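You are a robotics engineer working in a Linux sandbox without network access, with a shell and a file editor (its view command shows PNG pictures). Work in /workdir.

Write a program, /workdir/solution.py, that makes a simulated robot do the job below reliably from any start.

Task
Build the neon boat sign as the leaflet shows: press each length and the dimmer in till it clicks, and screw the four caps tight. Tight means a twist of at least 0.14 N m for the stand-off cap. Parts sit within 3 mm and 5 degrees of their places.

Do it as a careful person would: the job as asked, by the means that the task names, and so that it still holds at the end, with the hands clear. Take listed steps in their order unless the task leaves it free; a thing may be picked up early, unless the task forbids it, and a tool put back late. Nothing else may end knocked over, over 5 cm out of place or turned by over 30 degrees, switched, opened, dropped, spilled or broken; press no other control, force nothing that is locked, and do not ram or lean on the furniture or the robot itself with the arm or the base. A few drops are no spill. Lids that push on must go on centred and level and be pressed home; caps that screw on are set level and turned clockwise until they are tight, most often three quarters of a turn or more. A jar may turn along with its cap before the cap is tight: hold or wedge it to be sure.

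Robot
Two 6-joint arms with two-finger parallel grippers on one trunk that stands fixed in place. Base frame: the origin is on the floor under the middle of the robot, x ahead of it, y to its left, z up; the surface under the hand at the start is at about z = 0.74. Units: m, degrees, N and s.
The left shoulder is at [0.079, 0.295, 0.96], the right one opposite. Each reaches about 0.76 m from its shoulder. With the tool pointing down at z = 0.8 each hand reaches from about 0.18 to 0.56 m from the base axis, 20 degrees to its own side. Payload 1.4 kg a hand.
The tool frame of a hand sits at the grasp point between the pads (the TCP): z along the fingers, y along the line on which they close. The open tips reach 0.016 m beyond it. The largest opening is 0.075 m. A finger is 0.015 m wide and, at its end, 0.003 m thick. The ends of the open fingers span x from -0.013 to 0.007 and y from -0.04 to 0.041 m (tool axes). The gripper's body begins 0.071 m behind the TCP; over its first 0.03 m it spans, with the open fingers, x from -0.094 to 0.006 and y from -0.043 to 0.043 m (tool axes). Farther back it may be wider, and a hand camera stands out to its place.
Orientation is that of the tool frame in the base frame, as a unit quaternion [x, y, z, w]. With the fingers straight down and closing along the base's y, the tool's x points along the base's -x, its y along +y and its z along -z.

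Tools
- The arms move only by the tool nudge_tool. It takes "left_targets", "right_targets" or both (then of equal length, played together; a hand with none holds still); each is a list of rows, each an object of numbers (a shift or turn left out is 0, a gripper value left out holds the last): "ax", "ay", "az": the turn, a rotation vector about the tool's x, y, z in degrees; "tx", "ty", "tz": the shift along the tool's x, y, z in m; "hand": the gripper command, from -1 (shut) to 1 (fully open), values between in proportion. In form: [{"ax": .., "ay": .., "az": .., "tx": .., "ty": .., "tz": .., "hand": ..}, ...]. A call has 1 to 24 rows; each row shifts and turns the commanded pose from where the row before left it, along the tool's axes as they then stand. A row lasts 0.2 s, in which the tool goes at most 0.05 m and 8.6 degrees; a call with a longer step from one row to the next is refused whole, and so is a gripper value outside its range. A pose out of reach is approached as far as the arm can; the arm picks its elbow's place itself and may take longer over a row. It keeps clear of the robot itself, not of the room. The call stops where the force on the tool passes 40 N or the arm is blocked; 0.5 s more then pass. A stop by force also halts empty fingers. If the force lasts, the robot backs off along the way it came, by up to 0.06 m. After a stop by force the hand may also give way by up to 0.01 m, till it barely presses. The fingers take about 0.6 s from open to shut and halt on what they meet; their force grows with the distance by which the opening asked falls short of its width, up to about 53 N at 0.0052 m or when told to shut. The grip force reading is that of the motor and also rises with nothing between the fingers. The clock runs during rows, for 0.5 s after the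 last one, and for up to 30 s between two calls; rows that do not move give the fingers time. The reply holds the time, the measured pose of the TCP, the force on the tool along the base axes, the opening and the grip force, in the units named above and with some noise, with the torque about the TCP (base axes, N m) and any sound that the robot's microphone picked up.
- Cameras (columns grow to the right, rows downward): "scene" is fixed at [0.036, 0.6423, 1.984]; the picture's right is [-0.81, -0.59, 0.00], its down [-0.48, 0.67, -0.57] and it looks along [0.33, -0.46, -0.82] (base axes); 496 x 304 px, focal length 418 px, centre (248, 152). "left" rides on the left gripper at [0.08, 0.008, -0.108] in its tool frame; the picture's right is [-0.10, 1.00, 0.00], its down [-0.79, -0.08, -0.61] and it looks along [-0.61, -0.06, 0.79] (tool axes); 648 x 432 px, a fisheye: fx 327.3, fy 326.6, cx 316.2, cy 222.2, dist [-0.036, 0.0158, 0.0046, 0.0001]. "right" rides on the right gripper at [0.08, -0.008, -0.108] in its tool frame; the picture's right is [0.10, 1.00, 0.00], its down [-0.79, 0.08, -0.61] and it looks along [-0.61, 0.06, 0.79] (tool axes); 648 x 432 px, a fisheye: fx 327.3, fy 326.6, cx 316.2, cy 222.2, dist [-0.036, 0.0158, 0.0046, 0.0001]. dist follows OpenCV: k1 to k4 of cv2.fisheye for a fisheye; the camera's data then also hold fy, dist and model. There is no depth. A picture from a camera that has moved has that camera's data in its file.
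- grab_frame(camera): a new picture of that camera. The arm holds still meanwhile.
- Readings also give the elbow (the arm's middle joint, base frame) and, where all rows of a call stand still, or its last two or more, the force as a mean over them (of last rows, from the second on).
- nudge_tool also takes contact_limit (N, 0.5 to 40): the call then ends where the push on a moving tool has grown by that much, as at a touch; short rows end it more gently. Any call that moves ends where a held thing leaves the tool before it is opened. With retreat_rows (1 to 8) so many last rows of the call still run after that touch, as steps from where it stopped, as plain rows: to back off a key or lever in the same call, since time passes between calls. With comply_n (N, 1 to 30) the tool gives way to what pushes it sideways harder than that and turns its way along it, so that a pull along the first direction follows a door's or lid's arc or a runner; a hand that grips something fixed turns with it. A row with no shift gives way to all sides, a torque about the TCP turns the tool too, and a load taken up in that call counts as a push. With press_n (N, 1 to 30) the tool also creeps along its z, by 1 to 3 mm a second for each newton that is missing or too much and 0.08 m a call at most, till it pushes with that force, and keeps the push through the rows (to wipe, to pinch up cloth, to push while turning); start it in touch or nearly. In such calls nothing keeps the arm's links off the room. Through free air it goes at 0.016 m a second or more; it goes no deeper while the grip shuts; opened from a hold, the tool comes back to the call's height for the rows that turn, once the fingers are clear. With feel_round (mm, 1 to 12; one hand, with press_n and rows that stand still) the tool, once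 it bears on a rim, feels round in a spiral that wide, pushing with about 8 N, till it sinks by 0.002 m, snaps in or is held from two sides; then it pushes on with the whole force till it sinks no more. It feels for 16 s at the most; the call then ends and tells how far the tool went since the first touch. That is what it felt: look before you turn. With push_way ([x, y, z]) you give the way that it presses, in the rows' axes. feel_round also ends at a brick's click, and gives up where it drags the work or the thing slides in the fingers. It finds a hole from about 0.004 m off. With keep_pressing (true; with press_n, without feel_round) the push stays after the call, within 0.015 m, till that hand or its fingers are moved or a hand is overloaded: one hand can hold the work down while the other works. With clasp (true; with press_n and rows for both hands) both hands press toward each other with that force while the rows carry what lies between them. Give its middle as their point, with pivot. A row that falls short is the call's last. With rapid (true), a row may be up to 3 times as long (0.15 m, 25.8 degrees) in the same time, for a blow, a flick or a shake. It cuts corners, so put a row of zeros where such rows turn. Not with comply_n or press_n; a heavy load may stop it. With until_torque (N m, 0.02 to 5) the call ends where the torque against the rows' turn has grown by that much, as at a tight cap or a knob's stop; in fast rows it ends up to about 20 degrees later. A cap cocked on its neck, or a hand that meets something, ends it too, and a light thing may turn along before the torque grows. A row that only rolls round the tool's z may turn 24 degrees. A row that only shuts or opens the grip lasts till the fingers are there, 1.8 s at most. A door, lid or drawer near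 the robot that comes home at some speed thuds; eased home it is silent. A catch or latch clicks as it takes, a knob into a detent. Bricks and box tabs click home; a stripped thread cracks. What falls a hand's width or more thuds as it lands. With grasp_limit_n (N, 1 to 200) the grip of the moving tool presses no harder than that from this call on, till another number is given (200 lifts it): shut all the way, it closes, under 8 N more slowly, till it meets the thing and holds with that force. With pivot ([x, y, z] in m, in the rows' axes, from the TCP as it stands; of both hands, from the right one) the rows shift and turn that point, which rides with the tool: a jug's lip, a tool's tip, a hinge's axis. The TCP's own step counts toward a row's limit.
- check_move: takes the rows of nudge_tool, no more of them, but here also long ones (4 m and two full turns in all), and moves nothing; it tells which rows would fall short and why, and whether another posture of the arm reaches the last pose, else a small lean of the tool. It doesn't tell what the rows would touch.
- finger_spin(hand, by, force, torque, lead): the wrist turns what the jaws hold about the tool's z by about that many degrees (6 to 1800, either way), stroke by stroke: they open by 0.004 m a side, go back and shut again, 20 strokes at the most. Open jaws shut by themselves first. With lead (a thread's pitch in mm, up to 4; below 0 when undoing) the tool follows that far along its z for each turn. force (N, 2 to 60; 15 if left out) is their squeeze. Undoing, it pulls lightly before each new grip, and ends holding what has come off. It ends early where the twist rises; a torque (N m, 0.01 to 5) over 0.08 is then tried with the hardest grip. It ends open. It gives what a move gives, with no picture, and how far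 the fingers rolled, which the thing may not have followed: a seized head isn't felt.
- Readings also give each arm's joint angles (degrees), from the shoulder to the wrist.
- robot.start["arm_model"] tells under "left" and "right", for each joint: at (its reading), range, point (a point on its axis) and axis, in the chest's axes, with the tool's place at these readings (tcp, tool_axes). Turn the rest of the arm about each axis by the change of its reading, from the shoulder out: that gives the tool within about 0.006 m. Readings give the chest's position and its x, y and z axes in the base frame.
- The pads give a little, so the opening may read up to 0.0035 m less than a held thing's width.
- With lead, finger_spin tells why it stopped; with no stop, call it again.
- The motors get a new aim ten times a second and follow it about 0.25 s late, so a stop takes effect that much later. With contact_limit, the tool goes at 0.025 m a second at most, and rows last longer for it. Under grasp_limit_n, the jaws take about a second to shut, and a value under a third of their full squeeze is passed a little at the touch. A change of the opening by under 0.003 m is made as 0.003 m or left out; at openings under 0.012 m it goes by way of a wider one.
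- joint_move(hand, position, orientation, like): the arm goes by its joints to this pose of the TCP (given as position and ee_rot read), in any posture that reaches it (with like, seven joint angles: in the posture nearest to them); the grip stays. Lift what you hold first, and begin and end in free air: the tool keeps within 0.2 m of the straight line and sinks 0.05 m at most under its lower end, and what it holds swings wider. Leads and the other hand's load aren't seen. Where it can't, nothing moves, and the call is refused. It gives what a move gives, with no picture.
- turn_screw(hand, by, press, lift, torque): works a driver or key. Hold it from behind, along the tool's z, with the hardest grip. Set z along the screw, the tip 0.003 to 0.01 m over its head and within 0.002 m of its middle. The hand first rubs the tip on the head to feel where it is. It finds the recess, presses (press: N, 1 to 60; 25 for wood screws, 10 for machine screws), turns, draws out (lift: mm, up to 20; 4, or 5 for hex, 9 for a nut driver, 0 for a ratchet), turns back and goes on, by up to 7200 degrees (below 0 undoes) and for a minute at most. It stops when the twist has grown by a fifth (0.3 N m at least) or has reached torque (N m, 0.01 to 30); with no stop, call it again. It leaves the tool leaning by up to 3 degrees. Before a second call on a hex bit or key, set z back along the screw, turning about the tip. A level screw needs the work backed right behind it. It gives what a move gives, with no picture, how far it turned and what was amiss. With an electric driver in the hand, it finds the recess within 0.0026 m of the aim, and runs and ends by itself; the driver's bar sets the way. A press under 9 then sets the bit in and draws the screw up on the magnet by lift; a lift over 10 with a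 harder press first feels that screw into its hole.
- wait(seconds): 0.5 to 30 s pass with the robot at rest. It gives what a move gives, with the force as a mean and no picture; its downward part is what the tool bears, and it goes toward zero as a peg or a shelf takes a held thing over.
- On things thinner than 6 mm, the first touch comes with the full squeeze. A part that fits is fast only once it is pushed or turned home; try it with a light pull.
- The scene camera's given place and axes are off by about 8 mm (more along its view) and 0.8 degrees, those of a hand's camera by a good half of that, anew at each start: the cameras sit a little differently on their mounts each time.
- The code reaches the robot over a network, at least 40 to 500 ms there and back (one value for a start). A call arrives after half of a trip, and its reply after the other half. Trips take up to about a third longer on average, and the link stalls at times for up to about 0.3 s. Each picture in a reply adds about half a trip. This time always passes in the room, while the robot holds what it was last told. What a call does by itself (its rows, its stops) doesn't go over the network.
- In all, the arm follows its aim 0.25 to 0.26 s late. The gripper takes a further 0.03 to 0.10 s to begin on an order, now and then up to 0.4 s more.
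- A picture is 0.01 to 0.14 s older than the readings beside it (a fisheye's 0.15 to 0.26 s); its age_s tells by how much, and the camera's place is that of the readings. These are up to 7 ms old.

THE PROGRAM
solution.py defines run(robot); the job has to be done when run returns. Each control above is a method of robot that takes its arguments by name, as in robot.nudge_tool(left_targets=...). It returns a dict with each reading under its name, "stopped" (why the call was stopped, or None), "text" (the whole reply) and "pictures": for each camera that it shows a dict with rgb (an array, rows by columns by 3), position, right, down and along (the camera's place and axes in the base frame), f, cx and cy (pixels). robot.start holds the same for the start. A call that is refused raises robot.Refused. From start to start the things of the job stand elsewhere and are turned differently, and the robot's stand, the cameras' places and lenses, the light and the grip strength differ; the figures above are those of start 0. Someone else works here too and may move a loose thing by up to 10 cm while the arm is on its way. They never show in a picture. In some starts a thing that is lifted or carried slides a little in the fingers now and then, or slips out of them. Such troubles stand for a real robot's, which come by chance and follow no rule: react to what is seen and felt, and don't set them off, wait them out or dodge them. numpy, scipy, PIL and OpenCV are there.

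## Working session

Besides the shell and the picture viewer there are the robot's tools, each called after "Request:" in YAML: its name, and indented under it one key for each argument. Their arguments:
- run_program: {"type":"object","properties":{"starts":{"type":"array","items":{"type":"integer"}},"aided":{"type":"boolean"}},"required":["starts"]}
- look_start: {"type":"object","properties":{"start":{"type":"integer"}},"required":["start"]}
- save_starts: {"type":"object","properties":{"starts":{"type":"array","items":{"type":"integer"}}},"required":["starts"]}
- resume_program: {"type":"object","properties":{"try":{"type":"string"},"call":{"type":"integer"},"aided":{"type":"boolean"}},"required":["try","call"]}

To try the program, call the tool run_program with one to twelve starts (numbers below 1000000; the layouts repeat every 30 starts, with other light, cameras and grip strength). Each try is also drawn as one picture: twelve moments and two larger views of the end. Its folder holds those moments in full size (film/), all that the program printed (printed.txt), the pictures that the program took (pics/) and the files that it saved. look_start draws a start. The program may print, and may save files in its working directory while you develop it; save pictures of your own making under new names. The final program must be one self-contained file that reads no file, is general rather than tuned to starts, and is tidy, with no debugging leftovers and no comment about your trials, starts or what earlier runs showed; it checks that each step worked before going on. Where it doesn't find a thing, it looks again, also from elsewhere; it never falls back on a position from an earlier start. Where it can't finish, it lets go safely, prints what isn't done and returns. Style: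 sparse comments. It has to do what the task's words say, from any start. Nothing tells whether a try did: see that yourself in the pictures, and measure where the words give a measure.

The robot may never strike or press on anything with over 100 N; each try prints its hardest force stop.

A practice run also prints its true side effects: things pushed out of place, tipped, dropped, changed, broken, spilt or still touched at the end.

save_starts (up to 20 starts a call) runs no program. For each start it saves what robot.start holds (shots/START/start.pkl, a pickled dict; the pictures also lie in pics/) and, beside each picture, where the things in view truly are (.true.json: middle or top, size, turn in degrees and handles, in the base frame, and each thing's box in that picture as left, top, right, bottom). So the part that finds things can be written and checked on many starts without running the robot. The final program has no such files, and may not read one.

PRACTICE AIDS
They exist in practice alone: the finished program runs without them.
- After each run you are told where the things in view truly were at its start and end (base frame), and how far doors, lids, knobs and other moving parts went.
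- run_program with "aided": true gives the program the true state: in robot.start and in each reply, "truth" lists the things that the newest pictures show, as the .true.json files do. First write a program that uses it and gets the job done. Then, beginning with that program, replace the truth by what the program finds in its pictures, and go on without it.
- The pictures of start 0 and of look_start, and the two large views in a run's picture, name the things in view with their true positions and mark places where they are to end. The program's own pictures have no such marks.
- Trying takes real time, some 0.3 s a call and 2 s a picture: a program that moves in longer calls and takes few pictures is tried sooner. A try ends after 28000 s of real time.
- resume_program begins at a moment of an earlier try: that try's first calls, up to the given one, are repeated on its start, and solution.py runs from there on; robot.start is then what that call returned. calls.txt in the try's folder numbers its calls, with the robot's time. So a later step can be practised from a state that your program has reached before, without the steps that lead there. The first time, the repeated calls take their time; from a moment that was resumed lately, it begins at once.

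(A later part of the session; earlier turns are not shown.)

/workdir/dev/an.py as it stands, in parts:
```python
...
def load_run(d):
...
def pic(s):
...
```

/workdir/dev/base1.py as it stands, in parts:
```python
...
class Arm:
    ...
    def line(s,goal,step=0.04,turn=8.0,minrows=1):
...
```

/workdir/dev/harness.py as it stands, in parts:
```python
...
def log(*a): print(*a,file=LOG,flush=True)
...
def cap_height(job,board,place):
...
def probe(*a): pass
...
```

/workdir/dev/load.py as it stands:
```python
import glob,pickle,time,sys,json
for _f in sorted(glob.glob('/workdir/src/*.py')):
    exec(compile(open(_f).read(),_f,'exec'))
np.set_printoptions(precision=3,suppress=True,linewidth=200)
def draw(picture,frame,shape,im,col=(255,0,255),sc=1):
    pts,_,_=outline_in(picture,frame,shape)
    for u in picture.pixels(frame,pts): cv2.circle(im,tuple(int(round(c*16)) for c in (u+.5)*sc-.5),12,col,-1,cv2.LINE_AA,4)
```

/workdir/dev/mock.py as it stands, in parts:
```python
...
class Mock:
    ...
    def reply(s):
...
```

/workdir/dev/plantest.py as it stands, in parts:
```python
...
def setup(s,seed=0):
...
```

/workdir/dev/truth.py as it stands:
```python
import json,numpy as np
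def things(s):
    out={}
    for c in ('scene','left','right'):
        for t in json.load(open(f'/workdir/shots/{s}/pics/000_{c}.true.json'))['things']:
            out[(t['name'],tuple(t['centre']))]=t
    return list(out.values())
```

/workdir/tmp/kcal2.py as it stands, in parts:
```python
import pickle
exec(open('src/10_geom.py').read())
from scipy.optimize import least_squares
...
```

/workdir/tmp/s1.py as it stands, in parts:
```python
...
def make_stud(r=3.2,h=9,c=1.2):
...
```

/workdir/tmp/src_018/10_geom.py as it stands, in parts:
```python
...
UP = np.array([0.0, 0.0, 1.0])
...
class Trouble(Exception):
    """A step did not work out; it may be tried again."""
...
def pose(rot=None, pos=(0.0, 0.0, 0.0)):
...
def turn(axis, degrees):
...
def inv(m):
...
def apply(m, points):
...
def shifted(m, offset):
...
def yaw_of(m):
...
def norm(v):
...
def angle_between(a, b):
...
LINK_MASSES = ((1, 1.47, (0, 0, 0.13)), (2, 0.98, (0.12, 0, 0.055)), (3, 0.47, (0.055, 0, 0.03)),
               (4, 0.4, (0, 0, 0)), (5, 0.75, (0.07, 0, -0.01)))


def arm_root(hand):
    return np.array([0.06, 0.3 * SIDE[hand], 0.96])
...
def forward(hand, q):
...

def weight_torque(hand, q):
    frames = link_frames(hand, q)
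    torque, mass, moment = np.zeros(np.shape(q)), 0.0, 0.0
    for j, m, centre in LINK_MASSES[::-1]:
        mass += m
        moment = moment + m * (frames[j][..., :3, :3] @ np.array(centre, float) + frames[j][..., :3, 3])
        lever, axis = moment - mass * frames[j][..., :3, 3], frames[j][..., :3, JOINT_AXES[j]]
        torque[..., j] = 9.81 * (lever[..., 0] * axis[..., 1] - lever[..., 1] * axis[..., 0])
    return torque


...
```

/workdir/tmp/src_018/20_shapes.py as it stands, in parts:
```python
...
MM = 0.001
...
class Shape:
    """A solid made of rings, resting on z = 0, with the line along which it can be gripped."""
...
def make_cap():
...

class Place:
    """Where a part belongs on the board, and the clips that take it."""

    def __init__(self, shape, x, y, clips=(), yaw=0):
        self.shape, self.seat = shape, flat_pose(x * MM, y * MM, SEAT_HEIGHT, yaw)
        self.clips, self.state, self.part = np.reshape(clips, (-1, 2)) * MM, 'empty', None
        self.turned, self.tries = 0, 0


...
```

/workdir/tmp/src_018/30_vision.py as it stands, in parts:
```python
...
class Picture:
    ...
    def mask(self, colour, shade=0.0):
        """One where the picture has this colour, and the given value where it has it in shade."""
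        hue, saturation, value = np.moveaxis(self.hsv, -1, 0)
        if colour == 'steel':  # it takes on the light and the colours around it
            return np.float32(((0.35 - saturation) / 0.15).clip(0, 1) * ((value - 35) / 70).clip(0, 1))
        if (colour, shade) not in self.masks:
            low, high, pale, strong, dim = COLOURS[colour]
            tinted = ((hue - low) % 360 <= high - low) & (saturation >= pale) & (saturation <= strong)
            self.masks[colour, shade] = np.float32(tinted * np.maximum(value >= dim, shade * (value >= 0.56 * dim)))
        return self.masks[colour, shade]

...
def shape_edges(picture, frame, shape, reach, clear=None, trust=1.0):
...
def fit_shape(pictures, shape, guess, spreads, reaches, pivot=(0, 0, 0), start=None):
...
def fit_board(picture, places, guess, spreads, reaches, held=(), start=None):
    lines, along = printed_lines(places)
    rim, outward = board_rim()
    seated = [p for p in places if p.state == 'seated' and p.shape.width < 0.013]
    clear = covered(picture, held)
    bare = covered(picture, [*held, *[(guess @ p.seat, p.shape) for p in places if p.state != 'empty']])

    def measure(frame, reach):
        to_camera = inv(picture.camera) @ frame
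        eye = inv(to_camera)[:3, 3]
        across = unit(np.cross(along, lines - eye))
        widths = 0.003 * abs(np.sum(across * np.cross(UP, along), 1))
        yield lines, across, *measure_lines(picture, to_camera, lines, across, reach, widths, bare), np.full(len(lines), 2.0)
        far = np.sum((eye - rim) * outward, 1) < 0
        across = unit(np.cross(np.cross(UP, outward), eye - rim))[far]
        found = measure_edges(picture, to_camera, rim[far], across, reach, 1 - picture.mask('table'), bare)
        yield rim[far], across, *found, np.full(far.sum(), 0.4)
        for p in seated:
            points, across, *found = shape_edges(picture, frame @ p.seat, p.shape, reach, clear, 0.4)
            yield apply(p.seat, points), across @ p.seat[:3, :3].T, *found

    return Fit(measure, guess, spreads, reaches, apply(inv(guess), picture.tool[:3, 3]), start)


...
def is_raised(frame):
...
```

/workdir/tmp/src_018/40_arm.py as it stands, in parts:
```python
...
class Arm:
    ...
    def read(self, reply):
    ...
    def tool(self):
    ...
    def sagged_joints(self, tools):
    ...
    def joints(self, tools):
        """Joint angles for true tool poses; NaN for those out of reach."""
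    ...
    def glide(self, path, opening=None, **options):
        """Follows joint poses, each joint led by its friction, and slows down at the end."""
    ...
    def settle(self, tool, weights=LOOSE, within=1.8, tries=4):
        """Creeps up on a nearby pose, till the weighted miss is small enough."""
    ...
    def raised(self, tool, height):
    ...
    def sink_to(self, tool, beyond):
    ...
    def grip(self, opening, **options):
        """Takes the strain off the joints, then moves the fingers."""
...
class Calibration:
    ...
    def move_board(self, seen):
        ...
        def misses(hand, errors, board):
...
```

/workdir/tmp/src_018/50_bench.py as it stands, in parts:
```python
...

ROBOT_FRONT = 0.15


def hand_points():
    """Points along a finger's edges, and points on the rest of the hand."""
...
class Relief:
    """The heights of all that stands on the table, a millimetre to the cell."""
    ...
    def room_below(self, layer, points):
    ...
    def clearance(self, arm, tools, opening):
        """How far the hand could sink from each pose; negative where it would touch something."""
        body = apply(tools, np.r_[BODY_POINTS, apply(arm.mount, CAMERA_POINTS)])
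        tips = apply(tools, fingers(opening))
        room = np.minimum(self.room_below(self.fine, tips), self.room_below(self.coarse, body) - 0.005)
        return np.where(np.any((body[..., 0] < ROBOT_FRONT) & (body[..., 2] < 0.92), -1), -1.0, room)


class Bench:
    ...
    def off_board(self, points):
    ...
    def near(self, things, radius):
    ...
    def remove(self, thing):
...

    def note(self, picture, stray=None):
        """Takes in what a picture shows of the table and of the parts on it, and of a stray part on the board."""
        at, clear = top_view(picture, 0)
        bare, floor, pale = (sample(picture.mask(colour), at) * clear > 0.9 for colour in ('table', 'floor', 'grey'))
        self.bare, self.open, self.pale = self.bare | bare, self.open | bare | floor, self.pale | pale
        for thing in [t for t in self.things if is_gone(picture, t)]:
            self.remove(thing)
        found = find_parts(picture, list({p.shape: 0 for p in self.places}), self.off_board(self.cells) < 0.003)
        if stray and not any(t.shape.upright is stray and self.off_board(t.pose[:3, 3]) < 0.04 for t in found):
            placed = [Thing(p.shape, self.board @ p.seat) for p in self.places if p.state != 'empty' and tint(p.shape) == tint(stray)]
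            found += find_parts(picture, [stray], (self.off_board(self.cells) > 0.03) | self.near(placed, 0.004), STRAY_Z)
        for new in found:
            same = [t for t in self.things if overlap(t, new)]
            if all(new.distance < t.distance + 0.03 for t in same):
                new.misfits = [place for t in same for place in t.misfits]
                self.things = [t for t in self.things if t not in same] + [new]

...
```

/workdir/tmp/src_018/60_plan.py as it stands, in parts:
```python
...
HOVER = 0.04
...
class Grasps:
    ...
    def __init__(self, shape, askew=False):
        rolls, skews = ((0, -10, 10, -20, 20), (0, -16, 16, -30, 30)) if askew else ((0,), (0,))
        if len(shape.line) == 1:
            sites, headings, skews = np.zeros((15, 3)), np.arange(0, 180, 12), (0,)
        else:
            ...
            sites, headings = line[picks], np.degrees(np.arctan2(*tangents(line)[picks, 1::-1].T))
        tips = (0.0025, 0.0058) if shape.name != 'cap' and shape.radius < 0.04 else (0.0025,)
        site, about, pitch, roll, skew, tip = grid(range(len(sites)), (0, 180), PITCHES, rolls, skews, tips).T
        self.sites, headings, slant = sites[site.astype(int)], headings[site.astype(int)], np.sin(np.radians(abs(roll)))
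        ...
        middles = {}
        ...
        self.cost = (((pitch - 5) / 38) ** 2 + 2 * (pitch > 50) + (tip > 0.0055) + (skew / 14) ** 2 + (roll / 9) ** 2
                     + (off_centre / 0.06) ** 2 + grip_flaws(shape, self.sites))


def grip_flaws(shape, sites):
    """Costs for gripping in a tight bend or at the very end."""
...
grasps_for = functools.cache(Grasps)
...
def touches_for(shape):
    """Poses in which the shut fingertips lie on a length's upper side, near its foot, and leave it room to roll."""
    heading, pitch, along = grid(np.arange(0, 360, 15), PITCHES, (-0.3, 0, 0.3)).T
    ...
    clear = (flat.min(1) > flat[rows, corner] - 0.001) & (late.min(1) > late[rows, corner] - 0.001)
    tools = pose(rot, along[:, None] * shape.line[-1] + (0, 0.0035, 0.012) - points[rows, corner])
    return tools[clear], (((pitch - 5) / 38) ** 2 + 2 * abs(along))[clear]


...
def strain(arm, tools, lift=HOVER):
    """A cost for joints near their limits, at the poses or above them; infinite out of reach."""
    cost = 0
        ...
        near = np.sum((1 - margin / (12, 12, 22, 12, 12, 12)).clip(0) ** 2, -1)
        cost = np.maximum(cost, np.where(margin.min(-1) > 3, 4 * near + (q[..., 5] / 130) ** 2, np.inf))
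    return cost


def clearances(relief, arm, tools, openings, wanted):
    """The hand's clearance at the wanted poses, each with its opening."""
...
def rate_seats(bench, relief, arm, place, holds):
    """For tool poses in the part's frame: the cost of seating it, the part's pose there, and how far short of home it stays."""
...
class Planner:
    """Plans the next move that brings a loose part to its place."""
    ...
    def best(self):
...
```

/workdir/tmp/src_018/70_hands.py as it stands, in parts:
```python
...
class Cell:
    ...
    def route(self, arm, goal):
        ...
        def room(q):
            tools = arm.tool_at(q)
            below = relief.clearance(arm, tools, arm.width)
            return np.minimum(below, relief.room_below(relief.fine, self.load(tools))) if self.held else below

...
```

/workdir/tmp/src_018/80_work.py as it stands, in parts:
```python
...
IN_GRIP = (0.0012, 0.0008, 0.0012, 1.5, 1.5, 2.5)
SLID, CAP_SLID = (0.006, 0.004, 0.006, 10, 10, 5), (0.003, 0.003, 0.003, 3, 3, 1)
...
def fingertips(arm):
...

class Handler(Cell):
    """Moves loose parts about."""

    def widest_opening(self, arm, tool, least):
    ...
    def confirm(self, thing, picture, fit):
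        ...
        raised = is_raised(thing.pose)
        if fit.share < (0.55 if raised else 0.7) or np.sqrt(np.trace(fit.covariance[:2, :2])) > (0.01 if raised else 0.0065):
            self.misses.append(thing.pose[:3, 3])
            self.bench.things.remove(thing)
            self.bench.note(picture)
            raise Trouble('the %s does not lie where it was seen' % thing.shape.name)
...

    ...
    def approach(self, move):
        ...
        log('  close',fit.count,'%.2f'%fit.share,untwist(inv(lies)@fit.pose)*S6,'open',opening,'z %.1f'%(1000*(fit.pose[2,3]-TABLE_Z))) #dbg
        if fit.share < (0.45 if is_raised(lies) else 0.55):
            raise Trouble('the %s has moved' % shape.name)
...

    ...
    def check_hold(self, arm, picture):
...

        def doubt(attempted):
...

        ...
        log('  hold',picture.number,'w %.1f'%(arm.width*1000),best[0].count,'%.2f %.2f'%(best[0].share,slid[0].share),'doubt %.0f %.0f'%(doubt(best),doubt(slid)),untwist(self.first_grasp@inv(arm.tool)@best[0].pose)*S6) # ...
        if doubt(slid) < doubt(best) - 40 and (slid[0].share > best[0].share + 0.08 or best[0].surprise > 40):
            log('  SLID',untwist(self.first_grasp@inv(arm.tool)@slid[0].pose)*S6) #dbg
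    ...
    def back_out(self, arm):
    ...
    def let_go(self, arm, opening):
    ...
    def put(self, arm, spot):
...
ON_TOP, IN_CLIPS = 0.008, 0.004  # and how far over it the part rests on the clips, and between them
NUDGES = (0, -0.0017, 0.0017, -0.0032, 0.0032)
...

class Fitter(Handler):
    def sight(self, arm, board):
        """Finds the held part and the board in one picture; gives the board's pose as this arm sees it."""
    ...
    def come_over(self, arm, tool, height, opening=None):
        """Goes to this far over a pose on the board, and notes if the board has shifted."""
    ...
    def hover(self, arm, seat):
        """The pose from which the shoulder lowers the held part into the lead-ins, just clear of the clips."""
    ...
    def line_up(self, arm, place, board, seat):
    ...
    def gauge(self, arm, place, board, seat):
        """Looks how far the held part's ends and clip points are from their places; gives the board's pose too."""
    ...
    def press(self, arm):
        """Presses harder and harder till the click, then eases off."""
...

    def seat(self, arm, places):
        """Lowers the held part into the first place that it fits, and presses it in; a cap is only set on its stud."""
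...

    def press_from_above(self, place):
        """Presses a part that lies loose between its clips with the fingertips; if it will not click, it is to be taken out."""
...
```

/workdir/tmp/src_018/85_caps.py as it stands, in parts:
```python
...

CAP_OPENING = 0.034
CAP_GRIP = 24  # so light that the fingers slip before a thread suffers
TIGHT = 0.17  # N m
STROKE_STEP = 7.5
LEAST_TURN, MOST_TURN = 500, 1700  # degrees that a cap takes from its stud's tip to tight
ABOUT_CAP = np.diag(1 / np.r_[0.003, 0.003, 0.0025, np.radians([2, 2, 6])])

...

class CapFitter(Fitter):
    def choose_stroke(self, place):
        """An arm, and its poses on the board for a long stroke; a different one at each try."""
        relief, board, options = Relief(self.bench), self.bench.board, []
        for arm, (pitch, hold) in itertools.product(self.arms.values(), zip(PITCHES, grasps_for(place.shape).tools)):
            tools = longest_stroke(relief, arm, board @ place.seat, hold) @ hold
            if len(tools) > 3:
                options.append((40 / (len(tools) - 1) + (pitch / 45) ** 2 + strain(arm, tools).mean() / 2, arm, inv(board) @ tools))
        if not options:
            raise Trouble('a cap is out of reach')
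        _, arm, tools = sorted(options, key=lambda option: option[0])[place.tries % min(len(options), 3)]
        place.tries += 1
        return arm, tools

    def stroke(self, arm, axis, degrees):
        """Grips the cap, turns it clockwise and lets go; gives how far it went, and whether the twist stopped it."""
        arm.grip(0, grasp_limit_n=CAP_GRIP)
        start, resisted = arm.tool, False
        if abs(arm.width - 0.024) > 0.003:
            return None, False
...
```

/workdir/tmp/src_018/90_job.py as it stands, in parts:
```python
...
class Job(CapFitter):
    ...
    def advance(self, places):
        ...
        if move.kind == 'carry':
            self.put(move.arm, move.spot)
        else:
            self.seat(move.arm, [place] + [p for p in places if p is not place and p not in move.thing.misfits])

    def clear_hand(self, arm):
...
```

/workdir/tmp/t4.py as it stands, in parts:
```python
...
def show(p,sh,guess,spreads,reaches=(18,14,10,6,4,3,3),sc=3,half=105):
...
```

```bash
cd /workdir; cat > tmp/e1.py <<'E'
import sys;sys.path.insert(0,'dev');from sub import sub
sub('src/10_geom.py','''def weight_torque(hand, q):''','''def off_body(hand, q):
    """The room between the hand and the robot's base or the arm's post, as the robot itself reckons it."""
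    balls = apply(forward(hand, q), HAND_BALLS[:, :3])
    base, post = norm((abs(balls) - BASE_CORNER).clip(0)), norm(balls[..., :2] - arm_root(hand)[:2]) - 0.053
    return (np.minimum(base, post) - HAND_BALLS[:, 3]).min(-1)


def weight_torque(hand, q):''',
'''               (4, 0.4, (0, 0, 0)), (5, 0.75, (0.07, 0, -0.01)))
''','''               (4, 0.4, (0, 0, 0)), (5, 0.75, (0.07, 0, -0.01)))
HAND_BALLS = np.array([(0.063, 0, -0.115, 0.039), (-0.03, 0, -0.057, 0.08)])  # centre and radius
BASE_CORNER = (0.158, 0.425, 0.845)
''')
sub('src/50_bench.py','''ROBOT_FRONT = 0.15


''','''
''','''        room = np.minimum(self.room_below(self.fine, tips), self.room_below(self.coarse, body) - 0.005)
        return np.where(np.any((body[..., 0] < ROBOT_FRONT) & (body[..., 2] < 0.92), -1), -1.0, room)
''','''        return np.minimum(self.room_below(self.fine, tips), self.room_below(self.coarse, body) - 0.005)
''','''    def note(self, picture, stray=None):''','''    def forget(self, thing):
        self.bare &= ~self.near([thing], 0.003)
        self.things.remove(thing)

    def note(self, picture, stray=None):''')
sub('src/60_plan.py','''        cost = np.maximum(cost, np.where(margin.min(-1) > 3, 4 * near + (q[..., 5] / 130) ** 2, np.inf))
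''','''        room = np.where(margin.min(-1) > 3, 1.0, 0.0)
        close = (room > 0) & (tools[..., 0, 3] < 0.36)
        room[close] = off_body(arm.hand, q[close])
        cost = np.maximum(cost, np.where(room > 0.008, 4 * near + (q[..., 5] / 130) ** 2 + 200 * (0.022 - room).clip(0), np.inf))
''','''"""A cost for joints near their limits, at the poses or above them; infinite out of reach."""''','''"""A cost for joints near their limits and a hand near the body, at the poses or above them; infinite out of reach."""''',
'''        tips = (0.0025, 0.0058) if shape.name != 'cap' and shape.radius < 0.04 else (0.0025,)
''','''        tips = (0.0025, 0.0058) if shape.radius < 0.04 else (0.0025,)
''','''                     + (off_centre / 0.06) ** 2 + grip_flaws(shape, self.sites))
''','''                     + (off_centre / 0.06) ** 2 + grip_flaws(shape, self.sites))
        self.cost[tip + shape.width * slant > max(shape.height - 0.0045, 0.0075)] = np.inf  # the upper finger would miss
''','''    tools = pose(rot, along[:, None] * shape.line[-1] + (0, 0.0035, 0.012) - points[rows, corner])
''','''    spots = np.c_[along * shape.line[-1, 0], 0.001 + 0.0025 * rot[:, 1, 0].clip(0), np.full(len(rot), 0.012)]
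    tools = pose(rot, spots - points[rows, corner])
''','''lie on a length's upper side, near its foot, and leave''','''lie on a length's upper side, and leave''')
sub('src/70_hands.py','''            below = relief.clearance(arm, tools, arm.width)
''','''            below = np.where(off_body(arm.hand, q) > 0.004, relief.clearance(arm, tools, arm.width), -1.0)
''')
sub('src/20_shapes.py','''class Place:''','''def make_stud():
    rim = turn(2, np.arange(0, 360, 30)) @ (MM, 0, 0)
    rings = np.array([radius * rim + z * MM * UP for radius, z in ((3.2, -2), (3.2, 2), (3.2, 5.8), (2, 7))])
    return Shape('stud', 'steel', rings, np.zeros((1, 3)), 0.0064)


STUD = make_stud()


class Place:''')
sub('src/30_vision.py','''((value - 35) / 70).clip(0, 1))''','''np.minimum((value - 35) / 70, (235 - value) / 45).clip(0, 1))''',
'''    seated = [p for p in places if p.state == 'seated' and p.shape.width < 0.013]
''','''    solids = [(p.seat, p.shape) for p in places if p.state == 'seated' and p.shape.width < 0.013]
    solids += [(p.seat, STUD) for p in places if p.state == 'empty' and p.shape.name == 'cap']
''','''        for p in seated:
            points, across, *found = shape_edges(picture, frame @ p.seat, p.shape, reach, clear, 0.4)
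            yield apply(p.seat, points), across @ p.seat[:3, :3].T, *found
''','''        for seat, shape in solids:
            points, across, *found = shape_edges(picture, frame @ seat, shape, reach, clear, 1.0 if shape is STUD else 0.4)
            yield apply(seat, points), across @ seat[:3, :3].T, *found
''')
sub('src/80_work.py','''        if fit.share < (0.55 if raised else 0.7) or np.sqrt(np.trace(fit.covariance[:2, :2])) > (0.01 if raised else 0.0065):
            self.misses.append(thing.pose[:3, 3])
            self.bench.things.remove(thing)
''','''        if fit.share < least_share(thing) or np.sqrt(np.trace(fit.covariance[:2, :2])) > (0.01 if raised else 0.0065):
            self.misses.append(thing.pose[:3, 3])
            self.bench.forget(thing)
''','''        if fit.share < (0.45 if is_raised(lies) else 0.55):''','''        if fit.share < 0.75 * least_share(thing):''',
'''class Handler(Cell):''','''def least_share(thing):
    """How much of a loose part's outline has to show."""
    return 0.5 if thing.shape.name == 'cap' else 0.55 if is_raised(thing.pose) else 0.7


class Handler(Cell):''',
'''        if doubt(slid) < doubt(best) - 40 and (slid[0].share > best[0].share + 0.08 or best[0].surprise > 40):''',
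'''        better = slid[0].share > max(best[0].share + 0.08, 0.65 * (held.name == 'cap')) or best[0].surprise > 40
        if better and doubt(slid) < doubt(best) - 40:''')
s=open('src/80_work.py').read()
a=s.index("    def seat(self, arm, places):");b=s.index("    def press_from_above")
s=s[:a]+'''    def bring(self, arm, place):
        """Carries the held part over its place; gives the board's pose, and the part's pose on the board."""
        cost, seat, short = (a[0] for a in rate_seats(self.bench, Relief(self.bench), arm, place, self.grasp[None]))
        if not np.isfinite(cost):
            raise Trouble('the %s cannot be seated from this grip' % place.shape.name)
        seat, arm.sound = inv(self.bench.board) @ seat, ''
        return self.come_over(arm, seat @ self.grasp, 0.023), seat, short

    def leave(self, arm, place, board):
        place.state, place.part, place.turned = 'seated' if arm.clicked else 'loose', self.held, 0
        self.let_go(arm, self.widest_opening(arm, self.bench.board @ inv(board) @ arm.tool, place.shape.width + 0.006))
        log('  end',self.robot.time) #dbg

    def seat(self, arm, places):
        """Lowers the held part into the first place that it fits, and presses it in."""
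        place, nudges = places[0], [0, *NUDGES]
        board, seat, short = self.bring(arm, place)
        for attempt, nudge in enumerate(nudges):
            ray = line_of_sight(arm, board)
            aimed = shifted(seat, nudge * ray * (1, 1, 0))
            board = self.line_up(arm, place, board, aimed)
            if place.shape.name == 'wave' and arm.width < 0.009 and len(places) > 1:  # it fills the grip only over its own place
                log('  WRONG TWIN') #dbg
                self.held.misfits.append(place)
                return self.seat(arm, places[1:])
            arm.sink_to(board @ seat @ self.grasp, -0.003)
            board, off = self.gauge(arm, place, board, seat)
            if not arm.clicked and off[:, 2].mean() < max(0.007, short + 0.0025):
                self.press(arm)
                log('  PRESSED',place.shape.name,arm.clicked,'short %.1f'%(short*1000)) #dbg
                board, off = self.gauge(arm, place, board, seat)
            if off[:, 2].max() < 0.006:
                return self.leave(arm, place, board)
            if attempt == 0:  # heights and distances along the line of sight err together
                nudges[1] = np.clip((off[:, 2].mean() - ON_TOP) / ray[2], -0.003, 0.003)
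            arm.sink_to(self.hover(arm, board @ aimed), 0)
        raise Trouble('the %s does not go into its place' % place.shape.name)

'''+s[b:]
s=s.replace('''class Fitter(Handler):''','''def line_of_sight(arm, board):
    """The way from the camera to the fingertips, in the board's axes, for each metre over the ground."""
    ray = (fingertips(arm) - apply(arm.tool, arm.mount[:3, 3])) @ board[:3, :3]
    return ray / norm(ray[:2])


class Fitter(Handler):''')
open('src/80_work.py','w').write(s)
s=open('src/85_caps.py').read()
s=s.replace("CAP_GRIP = 24 ","CAP_GRIP = 34 ").replace('''ABOUT_CAP =''','''CAP_NUDGES = np.array([(-0.5, 0), (-0.5, 0), (-1.7, 0), (0.7, 0), (-0.5, 1), (-0.5, -1), (-2.9, 0), (1.9, 0),
                       (-1.7, -1.2), (0.7, 1.2), (-1.7, 1.2), (0.7, -1.2)]) * MM  # along and across the line of sight
ABOUT_CAP =''')
s=s.replace('''class CapFitter(Fitter):
''','''class CapFitter(Fitter):
    def set_on_stud(self, arm, place):
        """Lowers the held cap at one spot after another, till it drops over its stud."""
        board, seat, _ = self.bring(arm, place)
        for along, across in CAP_NUDGES:
            ray = line_of_sight(arm, board)
            aimed = shifted(seat, along * ray * (1, 1, 0) + across * np.cross(UP, ray))
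            board = self.line_up(arm, place, board, aimed)
            arm.sink_to(board @ seat @ self.grasp, 0.001)
            board, (off, *_) = self.gauge(arm, place, board, seat)
            log('  along %.1f across %.1f z %.1f slope %.2f'%(off[:2]@ray[:2]*1000,off@np.cross(UP,ray)*1000,off[2]*1000,ray[2])) #dbg
            if off[2] < STUD.height - 0.0027 and norm(off[:2]) < 0.006:
                return self.leave(arm, place, board)
            farther = np.clip((STUD.height - off[2]) / ray[2], -0.004, 0.004)  # it rests on the stud's tip, which tells its distance
            self.grasp = self.first_grasp = inv(shifted(arm.tool @ inv(self.grasp), farther * board[:3, :3] @ ray)) @ arm.tool
            arm.sink_to(self.hover(arm, board @ aimed), 0)
        raise Trouble('the cap does not go onto its stud')

''')
a=s.index("    def stroke(self")
s=s[:a]+'''    def grip_cap(self, arm, place, tool):
        """Comes down around a cap that sits on its stud, and grips it."""
        arm.settle(arm.raised(tool, CAP_LIFT), ABOUT_CAP, 0.7, 3)
        arm.sink_to(tool, 0)
        miss=arm.miss(tool) #dbg
        arm.settle(tool, ABOUT_CAP, 1, 2)
        log('  cap miss',miss[:3]*1000,arm.miss(tool)[:3]*1000) #dbg
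        if norm(arm.miss(tool)[:3]) > 0.007:
            raise Trouble('the fingers do not get round the cap')
        arm.grip(0, grasp_limit_n=CAP_GRIP)
        if arm.width < 0.01:
            place.state, self.last_seen = 'empty', tool[:3, 3]
        if abs(arm.width - place.shape.width) > 0.003:
            raise Trouble('the fingers have missed the cap')

    def stroke(self, arm, axis, degrees):
        """Turns the gripped cap clockwise; gives how far it went, and whether the twist stopped it."""
        start, resisted = arm.tool, False
        spins = pose(turn(2, -np.arange(0, degrees + 1, STROKE_STEP)[1:]), -0.003 * UP)
        path = arm.joints(axis @ spins @ inv(axis) @ start)
        try:
            arm.glide(path[np.cumprod(~np.isnan(path[:, 0]), dtype=bool)], until_torque=TIGHT)
        except Trouble as stop:
            resisted = 'torque' in str(stop)
            if not resisted:
                raise
        return -yaw_of(arm.tool @ inv(start)), resisted

    def screw_tight(self, place):
        """Turns a cap stroke by stroke, till it resists the twist twice in a row."""
        arm, tools = self.choose_stroke(place)
        opening = min(self.widest_opening(arm, self.bench.board @ tool, CAP_OPENING) for tool in tools[::2])
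        log('CAP',arm.hand,place.seat[:2,3],'stroke',(len(tools)-1)*STROKE_STEP,'tilt %.0f'%angle_between(tools[0,:3,2],-UP),'open',opening,'t',self.robot.time,'call',self.robot.count) #dbg
        board, resisted_before = self.come_over(arm, tools[0], CAP_LIFT, opening), False
        while True:
            hh=cap_height(self,board,place) #dbg
            self.grip_cap(arm, place, board @ tools[0])
            turned, resisted = self.stroke(arm, board @ place.seat, (len(tools) - 1) * STROKE_STEP)
            log('  stroke',round(turned),resisted,'sum %.0f'%place.turned,hh,'w %.1f'%(arm.width*1000),'M',arm.reply[arm.hand+'_moment'],'board',board[:2,3]*1000,'%.1f'%yaw_of(board),'t',self.robot.time) #dbg
            place.turned += turned
            arm.grip(opening)
            if (resisted and resisted_before and turned < 35) or place.turned > MOST_TURN:
                break
            done, resisted_before = tools[:max(round(turned / STROKE_STEP), 1)], resisted
            back = np.r_[[shifted(arm.tool, CAP_LIFT * part * UP) for part in (0.5, 1)], shifted(board @ done[:0:-2], CAP_LIFT * UP)]
            back = arm.joints(np.r_[back, [arm.raised(board @ tools[0], CAP_LIFT)]])
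            arm.glide(back[~np.isnan(back[:, 0])])
            board = self.sight(arm, board)
        probe(self,arm,board,place,tools,opening) #dbg
        self.back_out(arm)
        self.calibration.move_board(board)
        if not resisted or place.turned < LEAST_TURN * (place.tries < 3):
            place.turned = min(place.turned, LEAST_TURN)
            raise Trouble('the cap does not screw tight')
        place.state = 'seated'
'''
s=s.replace("CAP_OPENING = 0.034\n","CAP_OPENING = 0.034\nCAP_LIFT = 0.02  # takes the fingers over the cap and its neighbours\n")
open('src/85_caps.py','w').write(s)
sub('src/90_job.py','''            self.put(move.arm, move.spot)
        else:''','''            self.put(move.arm, move.spot)
        elif place.shape.name == 'cap':
            self.set_on_stud(move.arm, place)
        else:''')
E
python3 tmp/e1.py; sed -n 1,8p src/50_bench.py; cat > tmp/h1.py <<'E'
exec(open('/workdir/dev/an.py').read())
cap=make_cap()
for d in ('018_start4','018_start6','018_start0','018_start3'):
    shots,calls=load_run(d);o=[];ref=None
    for n,s in enumerate(shots):
        if s.get('held')!='cap': continue
        p=pic(s)
        if 'board' not in s: ref=s['first']
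        f=fit_shape([p],cap,p.tool@inv(ref),IN_GRIP,(4,3,3),apply(ref,(0,0,.012)));g=fit_shape([p],cap,p.tool@inv(ref),CAP_SLID,(18,14,10,6,4,3,3),apply(ref,(0,0,.012)))
        e=[(inv(p.camera)@x.pose-inv(p.camera)@p.tool@inv(ref))[:3,3]*1000 for x in(f,g)]
        if 'board' not in s or n%5==0: print(d[-1],n,'B' if 'board' in s else ' ','%.2f %.2f'%(f.share,g.share),e[0].round(1),e[1].round(1))
E
OMP_NUM_THREADS=1 python3 tmp/h1.py | head -50
```

```text
# ---------------------------------------------------------------- the bench: what lies where, and where there is room


def hand_points():
    """Points along a finger's edges, and points on the rest of the hand."""
    front, back = FINGER_RINGS[:3, 1], FINGER_RINGS[:3, 2]
    rails = [*FINGER_RINGS[:3].swapaxes(0, 1), (2 * front + back) / 3, (front + 2 * back) / 3]
    edges = np.concatenate([resample(rail[i:i + 2], step) for rail in rails for i, step in ((0, 0.003), (1, 0.007))])
4 52   0.96 0.96 [ 0.3 -0.4  0.1] [ 0.3 -0.5  0.5]
4 53   0.89 0.89 [ 0.2 -0.5  0.2] [ 0.2 -0.6  0.9]
4 56   0.81 0.84 [-0.4 -0.1 -0.2] [-0.5 -0.1 -0.9]
4 60 B 0.78 0.78 [-0.1 -0.1 -0. ] [-0.1 -0.1 -0. ]
4 65 B 0.81 0.75 [-0.3  0.1 -0.1] [-0.4  0.   0.2]
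4 70   0.75 0.75 [-0.3  0.6 -0.3] [-0.3  0.5  0.3]
4 73   1.00 1.00 [-0.4 -0.5  0.1] [-0.3 -0.6  0.5]
4 75 B 0.76 0.76 [-0.2 -0.5  0.1] [-0.3 -0.5 -0. ]
4 80 B 0.68 0.52 [-0.4 -0.5  0. ] [ 0.5  0.  -1. ]
4 85 B 0.65 0.65 [-0.3 -0.5  0.1] [-0.4 -0.5  0.2]
4 87   0.35 0.75 [-0.4 -0.1  0. ] [-0.9 -1.8  1.7]
4 90   0.97 0.97 [-0.1  0.7  0.3] [0.  0.5 1.2]
4 95 B 0.77 0.75 [-0.1  0.9  0.2] [-0.1  0.7  1. ]
4 100 B 0.77 0.71 [-0.1  0.8  0.3] [-0.1  0.6  1.3]
4 104   0.60 0.69 [-0.6  1.   0.2] [-0.4  1.1  0.5]
4 108   1.00 1.00 [0.2 0.7 0.1] [0.2 0.7 0.4]
4 109   0.71 0.71 [0.2 0.8 0.1] [0.2 0.7 0.6]
4 113   0.93 0.93 [0.2 0.3 0.2] [0.3 0.2 0.9]
4 114   0.43 0.43 [ 0.3  0.  -0.1] [ 0.5  0.  -0.5]
4 115   0.89 0.89 [0.3 0.3 0.2] [0.3 0.2 0.8]
6 51   0.59 0.59 [-0.2 -0.2 -0.1] [-0.2  0.  -0.4]
6 55 B 0.70 0.69 [-0.3 -0.3 -0.3] [-0.3 -0.2 -0.8]
6 60 B 0.54 0.57 [0.3 0.2 0.1] [0.3 0.2 0.3]
6 65   0.67 0.70 [-0.7  0.8 -0.5] [-1.3  0.9 -0.1]
6 68   0.97 0.97 [-0.1  0.4  0.1] [-0.2  0.4  0.6]
6 70 B 0.71 0.71 [0.1 0.5 0.1] [0.2 0.4 0.4]
6 75 B 0.74 0.75 [-0.2  0.8  0.3] [-0.3  0.8  0.6]
6 80 B 0.54 0.54 [-0.1  0.8  0.1] [-0.1  0.7  0.2]
6 82   0.58 0.59 [-0.2  1.   0.1] [-0.2  1.   0.1]
6 85   1.00 1.00 [-0.  -0.4  0.2] [ 0.  -0.5  1.1]
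6 90 B 0.89 0.89 [-0.2 -0.2 -0.1] [-0.1 -0.2 -0.4]
6 95 B 0.83 0.81 [-0.  -0.1 -0.1] [-0.1 -0.1 -0.3]
6 99   0.50 0.61 [-0.3 -0.3 -0. ] [-0.2 -0.3  0.7]
6 102   0.97 0.97 [-0.3  0.3  0.1] [-0.3  0.3  0.4]
6 105 B 0.91 0.91 [-0.3  0.4 -0.1] [-0.3  0.4 -0.6]
6 110 B 0.69 0.69 [-0.2  0.5  0.1] [-0.3  0.5  0.4]
0 48   0.62 0.62 [0.2 1.2 0. ] [0.3 1.2 0.2]
0 49   0.84 0.84 [ 0.3  1.3 -0.1] [0.3 1.3 0.2]
0 54   1.00 1.00 [-0.4 -0.3  0.1] [-0.4 -0.2 -0.7]
0 55 B 0.73 0.59 [-0.4 -0.4  0. ] [-0.5 -0.5 -0.2]
0 60 B 0.83 0.89 [-0.5  0.1  0.1] [-0.7  0.1 -0.7]
3 47   1.00 1.00 [ 0.4 -0.4  0.1] [ 0.4 -0.4 -0.2]
3 50 B 1.00 1.00 [ 0.4 -0.1 -0.1] [ 0.5 -0.  -1. ]
3 64   0.97 1.00 [0.2 0.1 0.2] [0.2 0.  0.8]
3 65 B 0.94 0.94 [0.2 0.1 0.1] [0.2 0.1 0.4]
3 70 B 0.94 0.94 [0.3 0.1 0.2] [0.4 0.1 0.3]
```

```bash
cd /workdir; export OMP_NUM_THREADS=1; (python3 dev/plantest.py $(seq 0 2 29) > tmp/pa.txt 2>&1 & python3 dev/plantest.py $(seq 1 2 29) > tmp/pb.txt 2>&1; wait); sort -n tmp/pa.txt tmp/pb.txt | awk '{o=$1" "$2" "$3; for(i=4;i<=NF;i++){ if($i ~ /NONE|LOOP|NOSEAT|[0-9][0-9]>|:[^:]*[lr][0-9][0-9]|>.*>.*>/) o=o" "$i}; print o}'
```

```text
0 28 11s
1 29 12s hull:lM12>l1
2 26 12s
3 28 18s
4 25 9s
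5 30 13s
6 26 11s
7 27 11s
8 27 16s mast:NONE
9 28 14s
10 27 13s
11 27 9s penn:lR>l10/23
12 26 10s
13 26 10s
14 28 15s wave:rM11>r0
15 26 14s sun:rM14>r1
16 29 15s cap:NONE
17 27 11s deck:NONE
18 26 12s
19 29 20s hori:rM13>rR>r1
20 31 17s sun:rM11>l1
21 27 17s
22 27 18s penn:NONE
23 27 17s wave:rM10>r0
24 29 20s
25 26 16s
26 27 16s long:lR>lM13>r1 dimm:NONE
27 28 17s
28 26 18s mast:NONE
29 27 14s
```

```bash
cd /workdir; cat > tmp/p2.py <<'E'
exec(open('/workdir/dev/plantest.py').read().split("if __name__")[0])
for s,name in ((8,'mast'),(17,'deck line'),(22,'pennant'),(28,'mast'),(26,'dimmer'),(16,'cap')):
    bench,arms=setup(s)
    for place in bench.places:
        th=min([t for t in bench.things if t.shape.upright is place.shape],key=lambda t:norm(t.pose[:3,3]-(bench.board@place.seat)[:3,3]))
        if place.shape.name==name and (name!='cap' or Planner(bench,arms,th,place).best() is None): break
        bench.things.remove(th);place.state='seated'
    print(s,name,th.pose[:2,3].round(3),'yaw %.0f'%yaw_of(th.pose),'side' if th.shape is not place.shape else 'up','off board %.3f'%bench.off_board(apply(th.pose,th.shape.points)).min(),'board',bench.board[:2,3])
    g=grasps_for(th.shape,True);tools=th.pose@g.tools;relief=Relief(bench)
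    for arm in arms:
        ok=np.isfinite(g.cost);room=1
        for lift in(0,HOVER):
            q=arm.sagged_joints(shifted(tools,lift*UP));ok&=np.nan_to_num(np.minimum(q-arm.low,arm.high-q),nan=-1).min(-1)>3;room=np.minimum(room,off_body(arm.hand,q))
        c=clearances(relief,arm,tools,g.opening,ok);good=ok&(c>.0005)
        print('  ',arm.hand,'reach',ok.sum(),'clear',good.sum(),'best body room',np.sort(room[good])[::-1][:5].round(3),'best clearance',np.sort(c[ok&(room>.008)])[::-1][:3].round(4))
E
OMP_NUM_THREADS=1 python3 tmp/p2.py
```

```text
8 mast [ 0.223 -0.053] yaw 97 side off board 0.021 board [ 0.395 -0.1  ]
   left reach 2263 clear 1485 best body room [0.008 0.007 0.007 0.007 0.007] best clearance [-0.    -0.001 -0.001]
   right reach 3107 clear 1638 best body room [0.007 0.007 0.006 0.006 0.006] best clearance [-0.001 -0.001 -0.001]
17 deck line [0.712 0.185] yaw -117 side off board 0.041 board [ 0.509 -0.038]
   left reach 47 clear 0 best body room [] best clearance [-0.02  -0.023 -0.023]
   right reach 0 clear 0 best body room [] best clearance []
22 pennant [0.739 0.147] yaw -131 side off board 0.121 board [ 0.514 -0.169]
   left reach 9 clear 0 best body room [] best clearance [-0.001 -0.016 -0.016]
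   right reach 0 clear 0 best body room [] best clearance []
28 mast [0.219 0.314] yaw 90 side off board 0.103 board [ 0.376 -0.019]
   left reach 2512 clear 1659 best body room [0.004 0.004 0.004 0.004 0.004] best clearance [0. 0. 0.]
   right reach 161 clear 11 best body room [-0.001 -0.002 -0.002 -0.002 -0.005] best clearance []
26 dimmer [0.661 0.05 ] yaw 86 up off board 0.016 board [ 0.495 -0.1  ]
   left reach 218 clear 0 best body room [] best clearance [-0.002 -0.003 -0.009]
   right reach 45 clear 0 best body room [] best clearance [-0.028 -0.028 -0.028]
16 cap [ 0.703 -0.108] yaw 0 up off board 0.055 board [ 0.507 -0.169]
   left reach 0 clear 0 best body room [] best clearance []
   right reach 41 clear 0 best body room [] best clearance [-0.024 -0.027 -0.029]
```

```bash
cd /workdir; cat dev/load.py; export OMP_NUM_THREADS=1; mv src tmp/src_new; cp -r tmp/src_018 src; python3 dev/plantest.py 17 22 8 28 | cut -c1-250; rm -r src; mv tmp/src_new src; grep -hE "^(17|22) " tmp/pa.txt tmp/pb.txt; python3 - <<'E'
import sys;sys.path.insert(0,'dev');from truth import things
import numpy as np
for s in range(30):
    th=things(s);b=[t for t in th if 'board' in t['name']][0]
    o=[(t['name'].replace('neon ',''),t['centre'][:2],round(float(np.hypot(t['centre'][0]-.06,abs(t['centre'][1])-.3)),2)) for t in th if ('neon' in t['name'] or 'dimmer' in t['name']) and (t['centre'][0]<.245 or np.hypot(t['centre'][0]-.06,abs(t['centre'][1])-.3)>.64)]
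    print(s,b['centre'][:2],o)
E
```

```text
import glob,pickle,time,sys,json
for _f in sorted(glob.glob('/workdir/src/*.py')):
    exec(compile(open(_f).read(),_f,'exec'))
np.set_printoptions(precision=3,suppress=True,linewidth=200)
def draw(picture,frame,shape,im,col=(255,0,255),sc=1):
    pts,_,_=outline_in(picture,frame,shape)
    for u in picture.pixels(frame,pts): cv2.circle(im,tuple(int(round(c*16)) for c in (u+.5)*sc-.5),12,col,-1,cv2.LINE_AA,4)
17 29 13s wave:r1 wave:r1 hull:l0 deck:lM14>lR>l0 mast:l1 penn:lR>l7/16 jib:lM>l1 main:l2 hori:rR>rM>r0 sun:r2 long:lR>l2 shor:lR>l1 gull:rM>r3s gull:r3s dimm:l1 cap:r0:142 cap:r1:105 cap:r0:135 cap:rM>l1:90
22 29 16s wave:r1 wave:r1 hull:r1 deck:r1 mast:lR>lM>r0 penn:lM14>lR>r5/10 jib:lM>l2 main:r2 hori:rR>r2 sun:r1 long:lR>lM>r1 shor:lR>lM>r1 gull:r5s gull:r3s dimm:l2 cap:r0:142 cap:r0:75 cap:r0:142 cap:r1:52
8 29 16s wave:r1 wave:r1 hull:l0 deck:lM>lR>l0 mast:rM>rR>r0 penn:lR>lM>l2 jib:l1 main:r1 hori:rR>r0 sun:r1 long:lR>l1 shor:lR>r1 gull:r3s gull:rM9>r3s dimm:l1 cap:r0:142 cap:r0:142 cap:r0:142 cap:r2:15
28 28 15s wave:r1 wave:r4s hull:lM>l1 deck:lR>l1 mast:rM10>rR>r0 penn:lR>l1 jib:lM>l1 main:l1 hori:rR>r1 sun:r2s long:lR>l0 shor:lR>l1 gull:r3 gull:r4s dimm:l4 cap:r1:52 cap:r1:45 cap:r1:82 cap:r1:37
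22 27 18s wave:r1 wave:r1 hull:r1 deck:r1 mast:lR>lM>r0 penn:NONE jib:lM>l2 main:r2 hori:rR>r2 sun:r1 long:lR>lM>r1 shor:lR>lM>r1 gull:r5s gull:r3s dimm:l2 cap:r0:142 cap:r0:75 cap:r0:142 cap:r1:52
17 27 11s wave:r1 wave:r1 hull:l0 deck:NONE mast:l1 penn:lR>l7/16 jib:lM>l1 main:l2 hori:rR>rM>r0 sun:r2 long:lR>l2 shor:lR>l1 gull:rM>r3s gull:r3s dimm:l1 cap:r0:142 cap:r1:105 cap:r0:135 cap:rM>l1:90
0 [0.495, -0.05] [('pennant', [0.743, 0.376], 0.69)]
1 [0.394, -0.17] [('hull', [0.205, 0.146], 0.21), ('pennant', [0.216, 0.325], 0.16)]
2 [0.394, -0.061] [('hull', [0.223, 0.265], 0.17)]
3 [0.412, -0.203] [('wave', [0.219, -0.389], 0.18), ('gull', [0.216, -0.572], 0.31)]
4 [0.499, -0.045] [('sun', [0.722, -0.385], 0.67)]
5 [0.375, -0.069] [('wave', [0.23, -0.336], 0.17), ('long gleam', [0.229, 0.448], 0.22)]
6 [0.455, 0.001] []
7 [0.499, -0.05] []
8 [0.395, -0.1] [('hull', [0.239, 0.232], 0.19), ('mast', [0.223, -0.053], 0.3), ('pennant', [0.244, 0.467], 0.25), ('gull', [0.692, -0.49], 0.66)]
9 [0.395, -0.05] [('wave', [0.244, -0.313], 0.18), ('pennant', [0.226, 0.071], 0.28), ('gull', [0.213, -0.473], 0.23)]
10 [0.487, -0.135] [('wave', [0.684, -0.569], 0.68), ('mainsail', [0.699, 0.147], 0.66), ('long gleam', [0.721, 0.263], 0.66)]
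11 [0.532, 0.013] []
12 [0.483, 0.054] []
13 [0.495, -0.05] []
14 [0.421, -0.094] [('wave', [0.215, -0.308], 0.16), ('long gleam', [0.218, 0.429], 0.2), ('gull', [0.23, -0.618], 0.36), ('gull', [0.226, -0.453], 0.23)]
15 [0.405, -0.141] [('sun', [0.738, -0.537], 0.72)]
16 [0.507, -0.169] [('long gleam', [0.72, 0.138], 0.68), ('gull', [0.628, -0.648], 0.67)]
17 [0.509, -0.038] [('deck line', [0.712, 0.185], 0.66), ('horizon', [0.707, -0.46], 0.67)]
18 [0.37, -0.05] []
19 [0.485, -0.16] [('horizon', [0.744, -0.476], 0.71)]
20 [0.405, -0.137] [('sun', [0.757, -0.347], 0.7)]
21 [0.395, 0.1] [('hull', [0.231, 0.406], 0.2), ('gull', [0.211, -0.063], 0.28)]
22 [0.514, -0.169] [('pennant', [0.739, 0.147], 0.7), ('horizon', [0.686, -0.481], 0.65)]
23 [0.396, -0.002] [('wave', [0.216, -0.169], 0.2), ('pennant', [0.236, 0.258], 0.18), ('jib', [0.241, 0.501], 0.27), ('gull', [0.216, -0.409], 0.19), ('dimmer', [0.232, 0.392], 0.2)]
24 [0.415, -0.131] [('wave', [0.23, -0.187], 0.2), ('gull', [0.2, -0.49], 0.24)]
25 [0.445, 0.0] []
26 [0.495, -0.1] [('long gleam', [0.713, 0.261], 0.65), ('dimmer', [0.661, 0.05], 0.65)]
27 [0.436, -0.118] [('wave', [0.231, -0.318], 0.17), ('hull', [0.24, 0.182], 0.22)]
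28 [0.376, -0.019] [('mast', [0.219, 0.314], 0.16), ('gull', [0.226, -0.49], 0.25)]
29 [0.475, -0.005] []
```

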